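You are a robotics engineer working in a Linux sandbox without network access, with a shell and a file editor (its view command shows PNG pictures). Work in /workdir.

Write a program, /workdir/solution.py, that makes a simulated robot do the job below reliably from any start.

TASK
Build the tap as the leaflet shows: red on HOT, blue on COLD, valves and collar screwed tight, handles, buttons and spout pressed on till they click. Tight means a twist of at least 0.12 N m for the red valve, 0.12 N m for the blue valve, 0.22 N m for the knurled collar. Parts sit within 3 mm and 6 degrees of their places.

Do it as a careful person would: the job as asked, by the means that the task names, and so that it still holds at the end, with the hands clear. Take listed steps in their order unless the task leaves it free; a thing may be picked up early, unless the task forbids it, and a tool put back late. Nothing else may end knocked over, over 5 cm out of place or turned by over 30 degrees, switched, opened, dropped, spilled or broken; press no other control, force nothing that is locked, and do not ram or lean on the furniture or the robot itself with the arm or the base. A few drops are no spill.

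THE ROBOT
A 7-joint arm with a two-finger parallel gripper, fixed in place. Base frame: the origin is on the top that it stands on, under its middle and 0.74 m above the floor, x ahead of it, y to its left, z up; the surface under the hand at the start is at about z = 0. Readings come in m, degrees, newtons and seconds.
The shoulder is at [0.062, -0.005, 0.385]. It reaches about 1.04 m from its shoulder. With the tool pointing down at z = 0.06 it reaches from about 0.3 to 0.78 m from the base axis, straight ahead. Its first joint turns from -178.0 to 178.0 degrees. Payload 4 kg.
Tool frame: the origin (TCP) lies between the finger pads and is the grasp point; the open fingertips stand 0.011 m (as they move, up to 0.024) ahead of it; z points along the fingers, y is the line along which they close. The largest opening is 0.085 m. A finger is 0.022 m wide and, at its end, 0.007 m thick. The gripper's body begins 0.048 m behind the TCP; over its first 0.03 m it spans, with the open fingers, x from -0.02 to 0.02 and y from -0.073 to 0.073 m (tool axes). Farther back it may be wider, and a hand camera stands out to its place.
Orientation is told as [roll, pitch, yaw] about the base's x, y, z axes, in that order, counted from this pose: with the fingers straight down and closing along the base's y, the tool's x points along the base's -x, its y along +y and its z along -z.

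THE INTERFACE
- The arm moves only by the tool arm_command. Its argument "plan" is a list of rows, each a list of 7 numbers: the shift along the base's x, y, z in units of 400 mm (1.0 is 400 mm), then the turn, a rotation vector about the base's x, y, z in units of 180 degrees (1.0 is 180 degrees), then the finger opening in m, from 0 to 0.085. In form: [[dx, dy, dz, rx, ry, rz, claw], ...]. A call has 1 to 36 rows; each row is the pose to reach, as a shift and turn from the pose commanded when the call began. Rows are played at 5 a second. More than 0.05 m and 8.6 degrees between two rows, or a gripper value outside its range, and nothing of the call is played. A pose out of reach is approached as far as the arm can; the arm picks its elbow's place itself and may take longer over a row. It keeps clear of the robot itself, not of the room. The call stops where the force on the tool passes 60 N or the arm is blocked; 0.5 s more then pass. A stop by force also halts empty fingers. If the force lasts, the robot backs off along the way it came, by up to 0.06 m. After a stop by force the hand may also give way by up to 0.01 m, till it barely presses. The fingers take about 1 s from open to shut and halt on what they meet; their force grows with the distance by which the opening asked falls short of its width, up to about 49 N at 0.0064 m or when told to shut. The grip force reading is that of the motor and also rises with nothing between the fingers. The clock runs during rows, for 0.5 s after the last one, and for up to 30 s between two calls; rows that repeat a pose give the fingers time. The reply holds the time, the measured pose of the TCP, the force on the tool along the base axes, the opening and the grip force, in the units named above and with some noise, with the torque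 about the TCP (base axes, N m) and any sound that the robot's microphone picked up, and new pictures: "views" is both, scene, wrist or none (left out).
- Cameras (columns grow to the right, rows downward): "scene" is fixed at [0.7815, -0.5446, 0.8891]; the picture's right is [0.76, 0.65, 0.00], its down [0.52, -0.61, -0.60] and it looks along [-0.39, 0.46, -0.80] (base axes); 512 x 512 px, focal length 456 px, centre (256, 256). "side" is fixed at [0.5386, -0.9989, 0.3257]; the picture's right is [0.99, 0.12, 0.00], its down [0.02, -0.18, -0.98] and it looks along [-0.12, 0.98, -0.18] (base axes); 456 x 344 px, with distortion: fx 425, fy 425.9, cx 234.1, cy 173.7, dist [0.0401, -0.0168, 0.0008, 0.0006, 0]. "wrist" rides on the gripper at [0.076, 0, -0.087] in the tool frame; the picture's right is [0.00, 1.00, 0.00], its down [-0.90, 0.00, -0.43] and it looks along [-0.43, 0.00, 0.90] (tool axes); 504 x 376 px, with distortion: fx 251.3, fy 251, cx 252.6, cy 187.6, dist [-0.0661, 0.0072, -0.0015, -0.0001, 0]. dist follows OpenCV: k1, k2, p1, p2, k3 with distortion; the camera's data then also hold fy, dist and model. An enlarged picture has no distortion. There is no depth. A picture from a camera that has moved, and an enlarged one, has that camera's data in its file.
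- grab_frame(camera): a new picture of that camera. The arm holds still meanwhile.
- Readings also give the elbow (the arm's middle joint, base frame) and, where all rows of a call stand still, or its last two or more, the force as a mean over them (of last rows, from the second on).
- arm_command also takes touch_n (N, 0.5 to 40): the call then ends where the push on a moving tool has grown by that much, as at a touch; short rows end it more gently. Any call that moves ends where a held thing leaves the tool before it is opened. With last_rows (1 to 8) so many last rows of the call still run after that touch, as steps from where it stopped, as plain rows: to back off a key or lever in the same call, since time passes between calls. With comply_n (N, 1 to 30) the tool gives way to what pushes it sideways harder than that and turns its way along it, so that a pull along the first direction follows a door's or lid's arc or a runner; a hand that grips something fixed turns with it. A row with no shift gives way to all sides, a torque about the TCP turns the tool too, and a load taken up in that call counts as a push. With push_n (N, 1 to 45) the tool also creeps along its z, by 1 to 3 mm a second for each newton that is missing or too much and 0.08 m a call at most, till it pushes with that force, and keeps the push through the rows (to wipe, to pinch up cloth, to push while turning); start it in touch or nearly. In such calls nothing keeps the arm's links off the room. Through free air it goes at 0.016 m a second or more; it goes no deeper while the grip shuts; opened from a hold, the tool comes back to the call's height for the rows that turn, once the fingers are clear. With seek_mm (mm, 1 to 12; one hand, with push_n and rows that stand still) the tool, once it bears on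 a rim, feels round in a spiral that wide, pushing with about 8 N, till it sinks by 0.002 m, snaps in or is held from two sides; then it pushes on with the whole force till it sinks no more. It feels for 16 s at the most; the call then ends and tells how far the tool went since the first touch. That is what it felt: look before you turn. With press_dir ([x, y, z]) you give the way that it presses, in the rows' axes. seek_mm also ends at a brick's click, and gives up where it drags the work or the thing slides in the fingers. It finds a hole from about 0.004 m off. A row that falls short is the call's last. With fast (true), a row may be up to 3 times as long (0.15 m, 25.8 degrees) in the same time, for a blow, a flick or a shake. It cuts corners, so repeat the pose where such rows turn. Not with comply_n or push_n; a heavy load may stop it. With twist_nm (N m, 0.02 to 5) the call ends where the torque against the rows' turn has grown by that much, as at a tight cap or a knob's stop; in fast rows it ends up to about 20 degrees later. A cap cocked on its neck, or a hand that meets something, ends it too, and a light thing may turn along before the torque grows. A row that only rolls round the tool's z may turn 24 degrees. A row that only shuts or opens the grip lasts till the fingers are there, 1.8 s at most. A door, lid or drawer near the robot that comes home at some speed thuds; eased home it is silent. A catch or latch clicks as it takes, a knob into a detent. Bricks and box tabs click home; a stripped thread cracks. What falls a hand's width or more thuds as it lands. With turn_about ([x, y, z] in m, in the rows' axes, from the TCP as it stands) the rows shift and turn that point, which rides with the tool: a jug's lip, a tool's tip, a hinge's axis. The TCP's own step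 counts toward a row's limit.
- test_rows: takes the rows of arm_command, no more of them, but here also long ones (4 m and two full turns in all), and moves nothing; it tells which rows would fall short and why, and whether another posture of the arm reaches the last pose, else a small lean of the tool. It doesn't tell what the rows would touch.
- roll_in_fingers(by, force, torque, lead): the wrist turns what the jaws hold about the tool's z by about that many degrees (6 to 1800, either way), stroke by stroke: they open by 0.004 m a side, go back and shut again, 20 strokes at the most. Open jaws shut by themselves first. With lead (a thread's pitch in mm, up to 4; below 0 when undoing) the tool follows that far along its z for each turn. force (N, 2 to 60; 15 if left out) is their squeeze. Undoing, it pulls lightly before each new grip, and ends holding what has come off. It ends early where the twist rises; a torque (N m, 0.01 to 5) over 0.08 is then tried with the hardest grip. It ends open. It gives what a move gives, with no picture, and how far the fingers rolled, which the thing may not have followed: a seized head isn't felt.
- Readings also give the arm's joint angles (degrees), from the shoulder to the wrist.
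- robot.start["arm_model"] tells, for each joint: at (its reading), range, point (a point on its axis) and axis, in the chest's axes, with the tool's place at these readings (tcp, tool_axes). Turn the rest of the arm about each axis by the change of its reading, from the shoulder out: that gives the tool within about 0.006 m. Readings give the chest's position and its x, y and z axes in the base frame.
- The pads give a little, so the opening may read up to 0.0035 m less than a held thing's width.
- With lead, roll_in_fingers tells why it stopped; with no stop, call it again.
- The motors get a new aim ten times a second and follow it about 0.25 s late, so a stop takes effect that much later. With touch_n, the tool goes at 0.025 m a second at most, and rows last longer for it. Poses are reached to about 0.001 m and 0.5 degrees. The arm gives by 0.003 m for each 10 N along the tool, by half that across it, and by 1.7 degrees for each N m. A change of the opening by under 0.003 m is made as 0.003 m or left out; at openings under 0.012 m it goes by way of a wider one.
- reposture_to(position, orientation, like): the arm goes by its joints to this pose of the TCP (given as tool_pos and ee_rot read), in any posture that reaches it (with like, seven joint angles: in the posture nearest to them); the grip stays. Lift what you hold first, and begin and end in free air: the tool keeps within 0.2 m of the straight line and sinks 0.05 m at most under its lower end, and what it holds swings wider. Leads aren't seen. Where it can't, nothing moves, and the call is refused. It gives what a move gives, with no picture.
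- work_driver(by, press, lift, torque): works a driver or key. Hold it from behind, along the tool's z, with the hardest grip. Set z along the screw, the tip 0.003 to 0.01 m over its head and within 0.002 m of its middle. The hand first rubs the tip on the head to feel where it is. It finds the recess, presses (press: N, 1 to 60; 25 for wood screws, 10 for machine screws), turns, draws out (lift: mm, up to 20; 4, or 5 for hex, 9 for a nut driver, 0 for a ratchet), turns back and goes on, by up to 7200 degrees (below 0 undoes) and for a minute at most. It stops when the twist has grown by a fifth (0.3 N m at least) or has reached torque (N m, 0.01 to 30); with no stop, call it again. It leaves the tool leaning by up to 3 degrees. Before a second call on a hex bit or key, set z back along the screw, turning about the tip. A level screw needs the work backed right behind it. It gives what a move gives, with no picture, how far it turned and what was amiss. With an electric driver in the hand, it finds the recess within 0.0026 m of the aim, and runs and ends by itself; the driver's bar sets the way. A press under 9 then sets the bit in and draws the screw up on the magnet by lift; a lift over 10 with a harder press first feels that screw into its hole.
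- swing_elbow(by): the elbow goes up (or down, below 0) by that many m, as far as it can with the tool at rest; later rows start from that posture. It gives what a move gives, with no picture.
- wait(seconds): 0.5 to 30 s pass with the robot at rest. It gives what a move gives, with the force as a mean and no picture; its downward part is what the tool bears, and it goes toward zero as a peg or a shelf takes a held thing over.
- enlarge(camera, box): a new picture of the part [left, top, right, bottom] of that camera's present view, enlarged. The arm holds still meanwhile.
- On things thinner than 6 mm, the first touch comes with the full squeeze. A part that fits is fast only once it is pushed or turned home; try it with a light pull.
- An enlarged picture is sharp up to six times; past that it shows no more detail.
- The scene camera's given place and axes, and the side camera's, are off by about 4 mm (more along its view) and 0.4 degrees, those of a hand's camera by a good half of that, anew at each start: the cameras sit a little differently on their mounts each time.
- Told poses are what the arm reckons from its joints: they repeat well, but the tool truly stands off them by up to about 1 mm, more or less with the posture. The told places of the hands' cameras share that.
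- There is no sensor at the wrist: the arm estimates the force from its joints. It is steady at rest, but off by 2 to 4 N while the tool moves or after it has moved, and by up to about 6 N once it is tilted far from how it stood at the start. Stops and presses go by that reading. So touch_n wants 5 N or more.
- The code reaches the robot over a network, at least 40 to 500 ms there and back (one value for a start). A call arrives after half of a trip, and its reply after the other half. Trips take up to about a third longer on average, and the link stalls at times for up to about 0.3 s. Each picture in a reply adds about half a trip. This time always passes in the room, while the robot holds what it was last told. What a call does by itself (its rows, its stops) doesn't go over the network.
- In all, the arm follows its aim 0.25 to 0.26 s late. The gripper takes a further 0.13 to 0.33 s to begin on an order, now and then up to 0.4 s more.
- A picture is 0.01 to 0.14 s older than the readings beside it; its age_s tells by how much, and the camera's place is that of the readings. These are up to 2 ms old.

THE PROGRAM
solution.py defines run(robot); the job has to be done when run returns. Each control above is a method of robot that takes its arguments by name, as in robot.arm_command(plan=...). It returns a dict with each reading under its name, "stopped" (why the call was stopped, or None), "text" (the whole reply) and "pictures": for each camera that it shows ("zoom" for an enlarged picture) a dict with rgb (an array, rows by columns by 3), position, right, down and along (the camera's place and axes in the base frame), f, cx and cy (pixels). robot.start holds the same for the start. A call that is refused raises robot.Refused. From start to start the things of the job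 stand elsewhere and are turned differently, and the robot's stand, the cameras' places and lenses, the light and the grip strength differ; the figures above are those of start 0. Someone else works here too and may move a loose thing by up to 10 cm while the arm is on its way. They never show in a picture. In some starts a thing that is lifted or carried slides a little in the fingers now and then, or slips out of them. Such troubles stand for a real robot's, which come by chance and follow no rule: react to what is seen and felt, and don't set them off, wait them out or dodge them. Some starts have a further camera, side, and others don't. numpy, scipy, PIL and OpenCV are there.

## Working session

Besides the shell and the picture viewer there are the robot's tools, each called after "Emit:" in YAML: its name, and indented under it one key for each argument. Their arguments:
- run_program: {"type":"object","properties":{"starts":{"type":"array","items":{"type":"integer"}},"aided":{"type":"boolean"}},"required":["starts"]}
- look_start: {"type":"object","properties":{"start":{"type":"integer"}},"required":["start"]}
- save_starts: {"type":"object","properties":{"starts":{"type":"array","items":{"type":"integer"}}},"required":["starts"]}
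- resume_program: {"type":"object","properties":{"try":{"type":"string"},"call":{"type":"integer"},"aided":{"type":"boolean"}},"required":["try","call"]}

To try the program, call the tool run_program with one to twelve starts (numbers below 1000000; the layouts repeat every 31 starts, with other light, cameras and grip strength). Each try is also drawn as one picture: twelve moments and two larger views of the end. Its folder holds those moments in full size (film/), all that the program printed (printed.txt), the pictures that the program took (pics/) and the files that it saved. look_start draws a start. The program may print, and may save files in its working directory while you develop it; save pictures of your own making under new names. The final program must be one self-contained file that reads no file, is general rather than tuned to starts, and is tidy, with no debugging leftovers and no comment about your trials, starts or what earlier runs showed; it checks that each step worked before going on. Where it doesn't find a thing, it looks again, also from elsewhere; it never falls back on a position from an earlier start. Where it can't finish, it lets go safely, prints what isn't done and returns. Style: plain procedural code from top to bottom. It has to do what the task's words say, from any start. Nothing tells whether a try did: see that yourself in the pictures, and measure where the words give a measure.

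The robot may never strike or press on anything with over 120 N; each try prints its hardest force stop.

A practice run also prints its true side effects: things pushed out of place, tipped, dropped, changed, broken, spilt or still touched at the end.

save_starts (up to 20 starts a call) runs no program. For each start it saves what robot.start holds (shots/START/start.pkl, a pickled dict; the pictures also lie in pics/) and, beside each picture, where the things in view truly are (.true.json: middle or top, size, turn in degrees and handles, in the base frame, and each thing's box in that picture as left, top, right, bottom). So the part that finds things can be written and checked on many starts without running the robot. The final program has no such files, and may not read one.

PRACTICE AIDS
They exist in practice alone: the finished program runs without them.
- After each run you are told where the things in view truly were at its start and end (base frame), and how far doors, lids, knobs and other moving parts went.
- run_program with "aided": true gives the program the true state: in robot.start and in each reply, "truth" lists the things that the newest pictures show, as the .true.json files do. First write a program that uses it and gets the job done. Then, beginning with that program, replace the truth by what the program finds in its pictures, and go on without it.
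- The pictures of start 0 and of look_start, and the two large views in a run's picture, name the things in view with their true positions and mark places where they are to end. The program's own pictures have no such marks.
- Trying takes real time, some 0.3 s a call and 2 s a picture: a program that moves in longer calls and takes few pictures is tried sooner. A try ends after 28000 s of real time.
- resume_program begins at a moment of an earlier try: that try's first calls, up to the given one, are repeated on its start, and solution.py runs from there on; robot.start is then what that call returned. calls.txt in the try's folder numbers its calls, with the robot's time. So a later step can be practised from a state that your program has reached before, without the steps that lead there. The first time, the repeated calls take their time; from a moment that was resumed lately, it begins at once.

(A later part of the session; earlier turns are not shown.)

View /tmp/a.png

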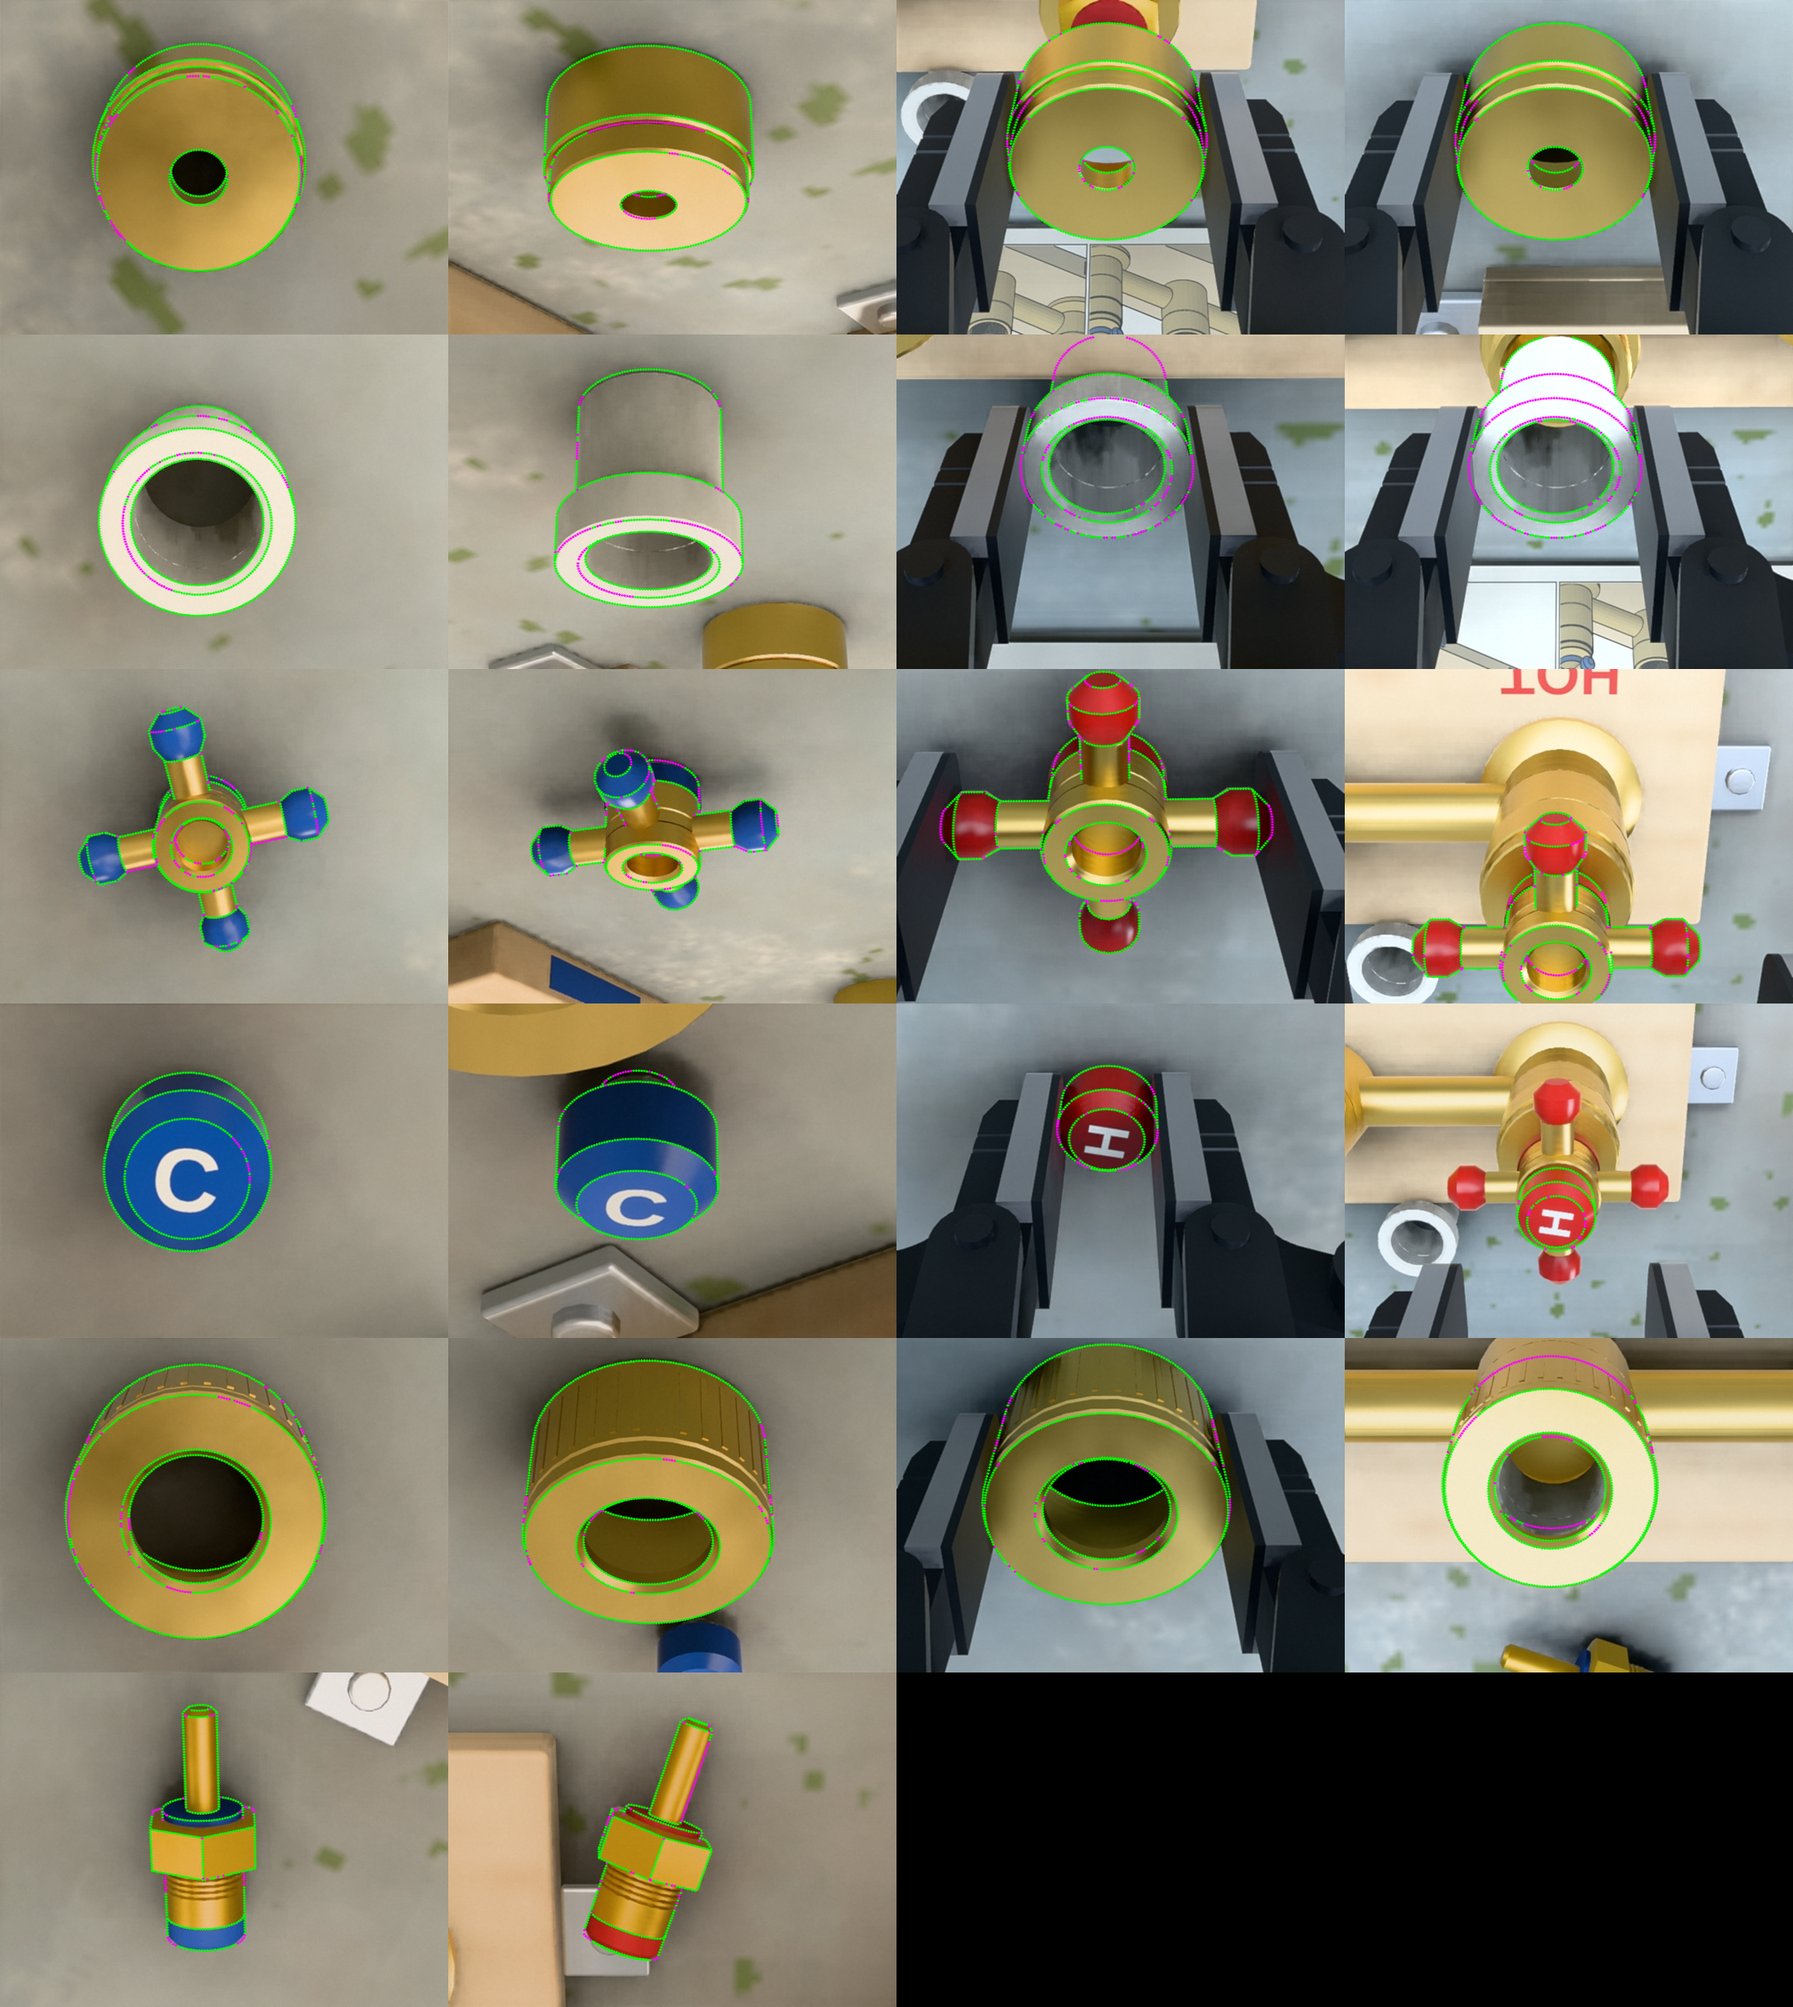

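```bash
cd /workdir; ls; ls src dev runs shots; cat src/a_geo.py
```

```text
dev
pics
runs
shots
solution.py
src
start0
dev:
L.py
ba0.py
ba1.py
base.py
cal0.npy
e1.py
e10.py
e11.py
e12.py
e2.py
e3.py
e4.py
e5.py
e6.py
e7.py
e8.py
e9.py
edg.py
ex.py
f1.py
f2.py
mk.sh
pr.py
prof.py
shp.py
tr.py
ut.py
zz.py

runs:
002_start0
003_start0
004_start0
005_start0
006_start2
007_start2
008_start2
009_start2
010_start2
011_start2
012_start2
013_start2
014_start0

shots:
0
1
10
11
12
13
14
15
2
3
4
5
6
7
8
9

src:
a_geo.py
b_see.py
"""Assemble the kitchen tap as its leaflet shows.

Shapes are given in mm; everything else is in m and degrees. A pose is a 4 x 4 matrix.
The tap's frame has its origin on the table under the middle column, x towards COLD and
y away from the labels. A part's frame has z along its axis, from the end that goes in first.
"""
import itertools
import math
from types import SimpleNamespace

import cv2
import numpy as np
from numpy.lib.stride_tricks import sliding_window_view
from scipy.spatial.transform import Rotation

MM = 0.001
X, Y, Z = np.eye(3)


# ---------------------------------------------------------------- poses

def shift(*vector):
    pose = np.eye(4)
    pose[:3, 3] = np.ravel(vector)
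    return pose


def turn(axis, degrees):
    pose = np.eye(4)
    pose[:3, :3] = cv2.Rodrigues(np.asarray(axis, float) * math.radians(degrees))[0]
    return pose


def inverse(pose):
    return np.linalg.inv(pose)


def carry(pose, points):
    return np.asarray(points) @ pose[:3, :3].T + pose[:3, 3]


def norm(vectors):
    return np.linalg.norm(vectors, axis=-1)


def unit(vectors):
    return vectors / (norm(vectors)[..., None] + 1e-15)


def angle_between(a, b):
    return math.degrees(math.acos(np.clip(unit(a) @ unit(b), -1, 1)))


def turn_between(start, end):
    """Rotation vector, in degrees about the base axes, from one pose to another."""
    return Rotation.from_matrix(end[:3, :3] @ start[:3, :3].T).as_rotvec(degrees=True)


def heading(vector):
    return math.degrees(math.atan2(vector[1], vector[0]))


def wrapped(degrees, period=360):
    return (degrees + period / 2) % period - period / 2


def ramp(values, low, high):
    return np.clip((values - low) / (high - low), 0, 1)


# ---------------------------------------------------------------- shapes

BRASS, RED, BLUE, WHITE, WOOD, PLAIN, BACKGROUND = range(7)


def skin(rings, paints):
    """Mesh of quadrilaterals over a stack of closed rings, with one paint for each band."""
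    a = np.asarray(rings) * MM
    b = np.roll(a, -1, axis=1)
    faces = np.stack([a[:-1], b[:-1], b[1:], a[1:]], axis=2)
    normals = unit(np.cross(b[1:] - a[:-1], a[1:] - b[:-1]))
    paint = np.repeat(np.array(paints)[:, None], a.shape[1], axis=1)
    edges = np.concatenate([np.stack([a[1:-1], b[1:-1]], 2), np.stack([a[:-1], a[1:]], 2)])
    sides = np.concatenate([np.stack([normals[:-1], normals[1:]], 2),
                            np.stack([normals, np.roll(normals, 1, axis=1)], 2)])
    sharp = (sides[:, :, 0] * sides[:, :, 1]).sum(-1) < 0.82
    sharp[:len(a) - 2] |= paint[:-1] != paint[1:]
    return {'faces': faces.reshape(-1, 4, 3), 'normals': normals.reshape(-1, 3), 'paint': paint.ravel(),
            'edges': edges.reshape(-1, 2, 3), 'sides': sides.reshape(-1, 2, 3), 'sharp': sharp.ravel()}


def circle(facets):
    angles = np.linspace(0, 2 * math.pi, facets, endpoint=False)
    return np.c_[np.cos(angles), np.sin(angles), 0 * angles]


def turned(profile, facets):
    """Solid of revolution; a profile point is (radius, height, paint from there on)."""
    return skin([circle(facets) * r + Z * z for r, z, _ in profile], [p[2] for p in profile[:-1]])


def block(x, y, z, paint):
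    corners = np.array([[x[0], y[0], 0], [x[1], y[0], 0], [x[1], y[1], 0], [x[0], y[1], 0]], float)
    middle = corners * 0 + corners.mean(0)
    return skin([middle + Z * z[0], corners + Z * z[0], corners + Z * z[1], middle + Z * z[1]], [paint] * 3)


def placed(mesh, pose):
    return dict(mesh, faces=carry(pose, mesh['faces']), edges=carry(pose, mesh['edges']),
                normals=mesh['normals'] @ pose[:3, :3].T, sides=mesh['sides'] @ pose[:3, :3].T)


def joined(*meshes):
    return {key: np.concatenate([mesh[key] for mesh in meshes]) for key in meshes[0]}


def surface_points(mesh, spacing):
    points = []
    for a, b, c, d in mesh['faces']:
        s = np.linspace(0, 1, 2 + int(max(norm(b - a), norm(c - d)) / spacing))[:, None, None]
        t = np.linspace(0, 1, 2 + int(max(norm(d - a), norm(c - b)) / spacing))[None, :, None]
        points.append(((a + (b - a) * s) * (1 - t) + (d + (c - d) * s) * t).reshape(-1, 3))
    points = np.concatenate(points)
    return points[np.unique(np.round(points / (0.7 * spacing)), axis=0, return_index=True)[1]]


def painted(paint, *points):
    return [(r, z, paint) for r, z in points]


def valve_mesh(colour, facets):
    barrel = painted(colour, (0, 0), (7.8, 0), (9.3, 1.5)) + painted(BRASS, (9.3, 5.5), (9.3, 20))
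    hexagon = painted(BRASS, (0, 20), (13.85, 20), (13.85, 30), (0, 30))
    stem = painted(colour, (9.3, 30), (9.3, 32)) + painted(BRASS, (4, 32), (4, 55), (3, 56), (0, 56))
    return joined(turned(barrel, facets), turned(hexagon, 6), turned(stem, facets))


def shroud_mesh(facets):
    inside = painted(PLAIN, (4.75, 17), (15, 17), (15, 0))
    outside = painted(BRASS, (18.5, 0), (18.5, 14.5), (17.5, 15), (17.5, 19.5), (17, 20))
    return turned(inside[:2] + [(15, 0, BRASS)] + outside + painted(PLAIN, (4.75, 20), (4.75, 17)), facets)


def handle_mesh(colour, facets):
    hub = (painted(PLAIN, (0, 10), (4.3, 10)) + painted(colour, (4.3, 0), (11, 0))
           + painted(BRASS, (11, 5.5), (11, 21.5), (10.5, 22), (6.9, 22), (5.85, 21), (5.85, 17), (0, 17)))
    arm = turned(painted(BRASS, (4, 10), (4, 19)) [:1] + painted(colour, (4, 19), (6, 22), (6, 26), (3.5, 29), (0, 29)),
                 facets // 2 + 2)
    arms = [placed(arm, turn(Z, yaw) @ shift(0, 0, 15 * MM) @ turn(Y, 90)) for yaw in range(0, 360, 90)]
    return joined(turned(hub, facets), *arms)


def button_mesh(colour, facets):
    return turned(painted(colour, (0, 0), (5.7, 0), (5.7, 5), (9.5, 5), (9.5, 13), (7, 15.7), (0, 15.7)), facets)


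def liner_mesh(facets):
    outside = painted(WHITE, (10.75, 0), (13, 0), (13, 23), (16, 23), (16, 31.5), (12, 31.5))
    return turned(outside + painted(PLAIN, (10.75, 30), (10.75, 0)), facets)


def collar_mesh(facets):
    outside = painted(BRASS, (17.5, 0), (21.5, 0), (21.5, 23.7), (20.9, 24.3), (12.25, 24.3))
    return turned(painted(PLAIN, (11, 21), (17.5, 21)) + outside + painted(PLAIN, (11, 23), (11, 21)), facets)


def spout_line(length):
    """Pose on the spout's centre line, so many mm from its foot; the nozzle is towards -y."""
    bent = np.clip(length - 96, 0, 52 * math.pi)
    return (shift(0, -52 * MM, min(length, 96) * MM) @ turn(X, math.degrees(bent / 52))
            @ shift(0, 52 * MM, max(length - 96 - bent, 0) * MM))


def spout_mesh(facets):
    bend = [(10.5, s) for s in np.linspace(96, 96 + 52 * math.pi, facets)]
    profile = [(0, 0), (9, 0), (10.5, 2)] + bend + [(10.5, 272), (12, 272), (12, 286), (0, 286)]
    rings = [carry(spout_line(s), circle(facets) * r * MM) / MM for r, s in profile]
    return skin(rings, [BRASS] * (len(rings) - 1))


def column_mesh(middle, facets):
    if middle:
        return turned(painted(BRASS, (20, 20), (20, 70), (17, 70), (17, 81), (16.25, 82), (14.2, 82), (13, 81), (13, 55),
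                              (0, 55)), facets)
    return turned(painted(BRASS, (26, 20), (26, 23), (18.5, 27), (18.5, 69.5), (17.95, 70), (11.2, 70), (10, 69),
                          (10, 45), (0, 45)), facets)


def body_mesh(facets):
    pipe = placed(turned(painted(BRASS, (9, -72), (9, 72)), facets), shift(0, 0, 38 * MM) @ turn(Y, 90))
    return joined(pipe, *[placed(column_mesh(x == 0, facets), shift(x * MM, 0, 0)) for x in (-90, 0, 90)])


BOARD = block((-140, 140), (-50, 50), (0, 20), WOOD)
```

```bash
cd /workdir; cat src/b_see.py; cat dev/L.py; cat dev/shp.py
```

```text
# ---------------------------------------------------------------- pictures

def camera_pose(picture):
    pose = shift(picture['position'])
    axes = np.array([picture['right'], picture['down'], picture['along']], float).T
    pose[:3, :3] = Rotation.from_matrix(axes).as_matrix()
    return pose


def pixels(view, points):
    local = carry(inverse(view.pose), points)
    return view.f * local[..., :2] / np.maximum(local[..., 2:], 1e-3) + view.centre


def on_level(view, pixel, height):
    ray = view.pose[:3, :3] @ np.append((pixel - view.centre) / view.f, 1)
    return view.pose[:3, 3] + ray * (height - view.pose[2, 3]) / min(ray[2], -1e-3)


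def in_picture(view, uv, border=0):
    return ((uv >= border) & (uv < np.array(view.rgb.shape[1::-1]) - border)).all(-1)


def gradient_tensor(rgb):
    smooth = cv2.GaussianBlur(rgb.astype(np.float32), (0, 0), 0.9)
    gx, gy = cv2.Sobel(smooth, -1, 1, 0) / 8, cv2.Sobel(smooth, -1, 0, 1) / 8
    return np.dstack([(gx * gx - gy * gy).sum(2), 2 * (gx * gy).sum(2)])


def cast(view, mesh, uv):
    """Depth and paint of the mesh's nearest face at each pixel."""
    local = placed(mesh, inverse(view.pose))
    reach = (local['normals'] * local['faces'][:, 0]).sum(1)
    corners = view.f * local['faces'][..., :2] / np.maximum(local['faces'][..., 2:], 1e-3) + view.centre
    keep = (reach < 0) & (corners.max(1) >= uv.min(0)).all(1) & (corners.min(1) <= uv.max(0)).all(1)
    corners, span = corners[keep], np.roll(corners[keep], -1, axis=1) - corners[keep]
    lines = np.stack([span[..., 1], -span[..., 0],
                      span[..., 0] * corners[..., 1] - span[..., 1] * corners[..., 0]], 0).transpose(2, 0, 1)
    inside = (np.c_[uv, np.ones(len(uv))] @ lines >= -1e-6).all(0)
    slope = np.c_[(uv - view.centre) / view.f, np.ones(len(uv))] @ local['normals'][keep].T
    depth = np.c_[np.where(inside, reach[keep] / np.minimum(slope, -1e-9), np.inf), np.full(len(uv), 1e3)]
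    return depth.min(1), np.append(local['paint'][keep], BACKGROUND)[depth.argmin(1)]


def contour(view, mesh, spacing, cover=None):
    """Points on the edges of a mesh that the camera can see, and their normals in the picture."""
    edges = mesh['edges']
    facing = np.einsum('eij,ej->ei', mesh['sides'], view.pose[:3, 3] - edges.mean(1)) > 0
    edges = edges[np.where(mesh['sharp'], facing.any(1), facing[:, 0] != facing[:, 1])]
    ends = pixels(view, edges)
    run = np.append(0, np.cumsum(np.minimum(norm(ends[:, 1] - ends[:, 0]), 1000)))
    along = np.interp(np.arange(spacing / 2, run[-1], spacing), run, np.arange(len(run)))
    index = along.astype(int)
    points = edges[index, 0] + (edges[index, 1] - edges[index, 0]) * (along - index)[:, None]
    normals = unit(ends[index, 1] - ends[index, 0])[:, ::-1] * [1, -1]
    uv = pixels(view, points)
    seen = in_picture(view, uv, 3)
    if seen.any():
        depth = cast(view, joined(mesh, cover) if cover else mesh, uv[seen])[0]
        seen[seen] = carry(inverse(view.pose), points[seen])[:, 2] < depth + 0.4 * MM
    return points[seen], normals[seen]


def edge_offsets(view, uv, normals, width):
    """For each contour point, how far along its normal the picture has an edge, and how surely."""
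    steps = np.arange(-int(2.5 * width) - 2, int(2.5 * width) + 3)
    at = (uv[:, None] + normals[:, None] * steps[:, None] - 0.5).astype(np.float32)
    tensor = cv2.remap(view.tensor, at, None, cv2.INTER_LINEAR)
    nx, ny = normals[:, :1], normals[:, 1:]
    aligned = tensor[..., 0] * (nx * nx - ny * ny) + tensor[..., 1] * 2 * nx * ny
    strength = np.sqrt(np.maximum(aligned, 0))
    before, here, after = strength[:, :-2], strength[:, 1:-1], strength[:, 2:]
    peak = (here > before) & (here >= after) & (aligned > 0.7 * norm(tensor))[:, 1:-1]
    offsets = steps[1:-1] + np.clip(0.5 * (before - after) / np.minimum(before + after - 2 * here, -1e-6), -1, 1)
    weights = peak * ramp(here, view.grain, 3 * view.grain) * np.exp(-0.5 * (offsets / width) ** 2)
    return (weights * offsets).sum(1) / (weights.sum(1) + 1e-9), weights.max(1)


def fit(views, mesh, pose, play, start=2 * MM, axes=np.eye(4), cover=None):
    """Move a mesh till its edges lie on those in the pictures.

    play is how far it may be off: three shifts and three turns, along the given axes.
    Returns the pose and the share of its contour that was found.
    """
    scale = np.array(play) * np.repeat([1, math.pi / 180], 3)
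    middle = (mesh['faces'].min((0, 1)) + mesh['faces'].max((0, 1))) / 2
    moved = np.zeros(6)
    for blur in np.geomspace(start, 0.15 * MM, 6):
        outlines = [contour(view, placed(mesh, pose), 4, cover) for view in views]
        outlines = [(view, carry(inverse(pose), points), normals)
                    for view, (points, normals) in zip(views, outlines) if len(points) > 10]
        if not outlines:
            return pose, 0.0
        for _ in range(4):
            pivot = carry(pose, middle)
            matrix, target, found = np.eye(6), -moved, []
            for view, points, normals in outlines:
                points = carry(pose, points)
                uv, depth = pixels(view, points), carry(inverse(view.pose), points)[:, 2:]
                width = max(blur * view.f / depth.mean(), 1.0)
                offsets, weights = edge_offsets(view, uv, normals, width)
                push = np.c_[normals * view.f, -((uv - view.centre) * normals).sum(1)] / depth @ view.pose[:3, :3].T
                rows = np.c_[push @ axes[:3, :3], np.cross(points - pivot, push) @ axes[:3, :3]] * scale / width
                matrix, target = matrix + 0.1 * (rows.T * weights) @ rows, target + 0.1 * (rows.T * weights) @ offsets / width
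                found.append(weights)
            step = np.linalg.solve(matrix, target)
            moved = moved + step
            slide, spin = (step * scale).reshape(2, 3) @ axes[:3, :3].T
            pose = shift(pivot + slide) @ turn(spin, 180 / math.pi) @ shift(-pivot) @ pose
    return pose, float(np.concatenate(found).mean())


def new_view(picture, pose):
    tensor = gradient_tensor(picture['rgb'])
    grain = max(1.5, 2.5 * math.sqrt(np.percentile(norm(tensor), 30)))
    return SimpleNamespace(rgb=picture['rgb'], pose=pose, f=picture['f'], tensor=tensor, grain=grain,
                           centre=np.array([picture['cx'], picture['cy']], float))
import glob,json,sys,os,pickle
src=''.join(open(f).read() for f in sorted(glob.glob('/workdir/src/[a-y]_*.py')))
exec(compile(src,'/tmp/all.py','exec')); open('/tmp/all.py','w').write(src)
from PIL import Image
np.set_printoptions(precision=4,suppress=True,linewidth=200)
def loadp(f):
    p=json.load(open(f.replace('.png','.json'))); p['rgb']=np.array(Image.open(f).convert('RGB')); return p
def loadv(f,cal=np.eye(4)):
    p=loadp(f); return new_view(p,camera_pose(p)@cal)
def overlay(view,meshes,k=2,cover=None,sp=3):
    im=cv2.resize(view.rgb,None,fx=k,fy=k,interpolation=cv2.INTER_CUBIC)
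    for m in meshes:
        pts,n=contour(view,m,sp,cover)
        if len(pts)==0: continue
        uv=pixels(view,pts); o,w=edge_offsets(view,uv,n,1.0)
        for (u,v),ww in zip(uv*k,w):
            cv2.circle(im,(int((u-.5)*16),int((v-.5)*16)),12,(0,255,0) if ww>0.4 else (255,0,255),-1,cv2.LINE_AA,4)
    return im
def montage(ims,out='/tmp/a.png',cols=3,labels=None):
    h=max(i.shape[0] for i in ims); w=max(i.shape[1] for i in ims)
    rows=(len(ims)+cols-1)//cols
    M=np.zeros((rows*h,cols*w,3),np.uint8)
    for k,i in enumerate(ims):
        if labels is not None:
            i=np.ascontiguousarray(i).copy(); cv2.putText(i,str(labels[k]),(4,16),0,0.5,(0,0,0),3); cv2.putText(i,str(labels[k]),(4,16),0,0.5,(255,255,0),1)
        M[(k//cols)*h:(k//cols)*h+i.shape[0],(k%cols)*w:(k%cols)*w+i.shape[1]]=i
    Image.fromarray(M).save(out)
def truth(i):
    T={}
    for c in ['scene','wrist','side']:
        try:
            for t in json.load(open(f'/workdir/shots/{i}/pics/000_{c}.true.json'))['things']:
                T[(t['name'],tuple(t['centre']))]=t
        except FileNotFoundError: pass
    return list(T.values())
def start(i): return pickle.load(open(f'/workdir/shots/{i}/start.pkl','rb'))
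def tap_guess(i):
    sp=[t for t in truth(i) if 'swan' in t['name']][0]
    return shift(*sp['centre'][:2],0)@turn(Z,sp['yaw'])@shift(0.25,0.0055,0)
_c=np.load('/workdir/dev/cal0.npy'); CAL0=shift(_c[:3])@turn(_c[3:6],180/math.pi)
from L import *
def contour2(view, mesh, spacing, cover=None):
    idx=np.arange(len(mesh['edges'])); edges = mesh['edges']
    facing = np.einsum('eij,ej->ei', mesh['sides'], view.pose[:3, 3] - edges.mean(1)) > 0
    k=np.where(mesh['sharp'], facing.any(1), facing[:, 0] != facing[:, 1]); edges=edges[k]; idx=idx[k]
    ends = pixels(view, edges)
    run = np.append(0, np.cumsum(np.minimum(norm(ends[:, 1] - ends[:, 0]), 1000)))
    along = np.interp(np.arange(spacing / 2, run[-1], spacing), run, np.arange(len(run)))
    index = along.astype(int); fr=along-index
    points = edges[index, 0] + (edges[index, 1] - edges[index, 0]) * fr[:, None]
    normals = unit(ends[index, 1] - ends[index, 0])[:, ::-1] * [1, -1]
    uv = pixels(view, points); seen = in_picture(view, uv, 3)
    depth = cast(view, joined(mesh, cover) if cover else mesh, uv[seen])[0]
    seen[seen] = carry(inverse(view.pose), points[seen])[:, 2] < depth + 0.4 * MM
    return idx[index][seen],fr[seen],normals[seen]
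def shapefit(make,d0,sig,items,widths=(3,3,2,2,1.5,1.5,1.2,1,1,1),tilt=2):
    d0=np.array(d0,float); d=d0.copy(); n=len(d); sig=np.array(sig,float)*np.ones(n)
    items=[[v,fit([v],make(d),T,[.003,.003,.002,tilt,tilt,5],start=st)[0]] for v,T,st in items]
    for w in widths:
        m=make(d); ms=[make(d+np.eye(n)[i]*0.01) for i in range(n)]
        N=n+6*len(items); A=np.zeros((N,N)); b=np.zeros(N); A[:n,:n]=np.diag(1/sig**2); b[:n]=-(d-d0)/sig**2
        qs=[]
        for j,(v,T) in enumerate(items):
            idx,fr,nr=contour2(v,placed(m,T),3)
            P=lambda m,T: pixels(v,carry(T,m['edges'][idx,0]*(1-fr[:,None])+m['edges'][idx,1]*fr[:,None]))
            uv=P(m,T); o,wt=edge_offsets(v,uv,nr,w); qs.append(round(wt.mean(),2))
            J=np.zeros((len(uv),N))
            for i in range(n): J[:,i]=((P(ms[i],T)-uv)*nr).sum(1)/0.01
            for i in range(6):
                D=shift(np.eye(3)[i]*1e-5) if i<3 else turn(np.eye(3)[i-3],0.01)
                J[:,n+6*j+i]=((P(m,T@D)-uv)*nr).sum(1)/0.01
            A+=0.3*(J.T*wt)@J; b+=0.3*(J.T*wt)@o
            A[n+6*j:n+6*j+6,n+6*j:n+6*j+6]+=np.eye(6)*2
        s=np.linalg.solve(A,b); d+=s[:n]
        for j,it in enumerate(items):
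            x=s[n+6*j:n+6*j+6]; it[1]=it[1]@shift(x[:3]*MM)@turn(x[3:],1)
    print(qs); print(d0); print(d.round(2))
    return d,items
def V(run,n,cal=np.eye(4)): return loadv(glob.glob('/workdir/runs/%03d_*/pics/%03d_zoom.png'%(run,n))[0],cal)
def V0(n): return V(4,n,CAL0)
```

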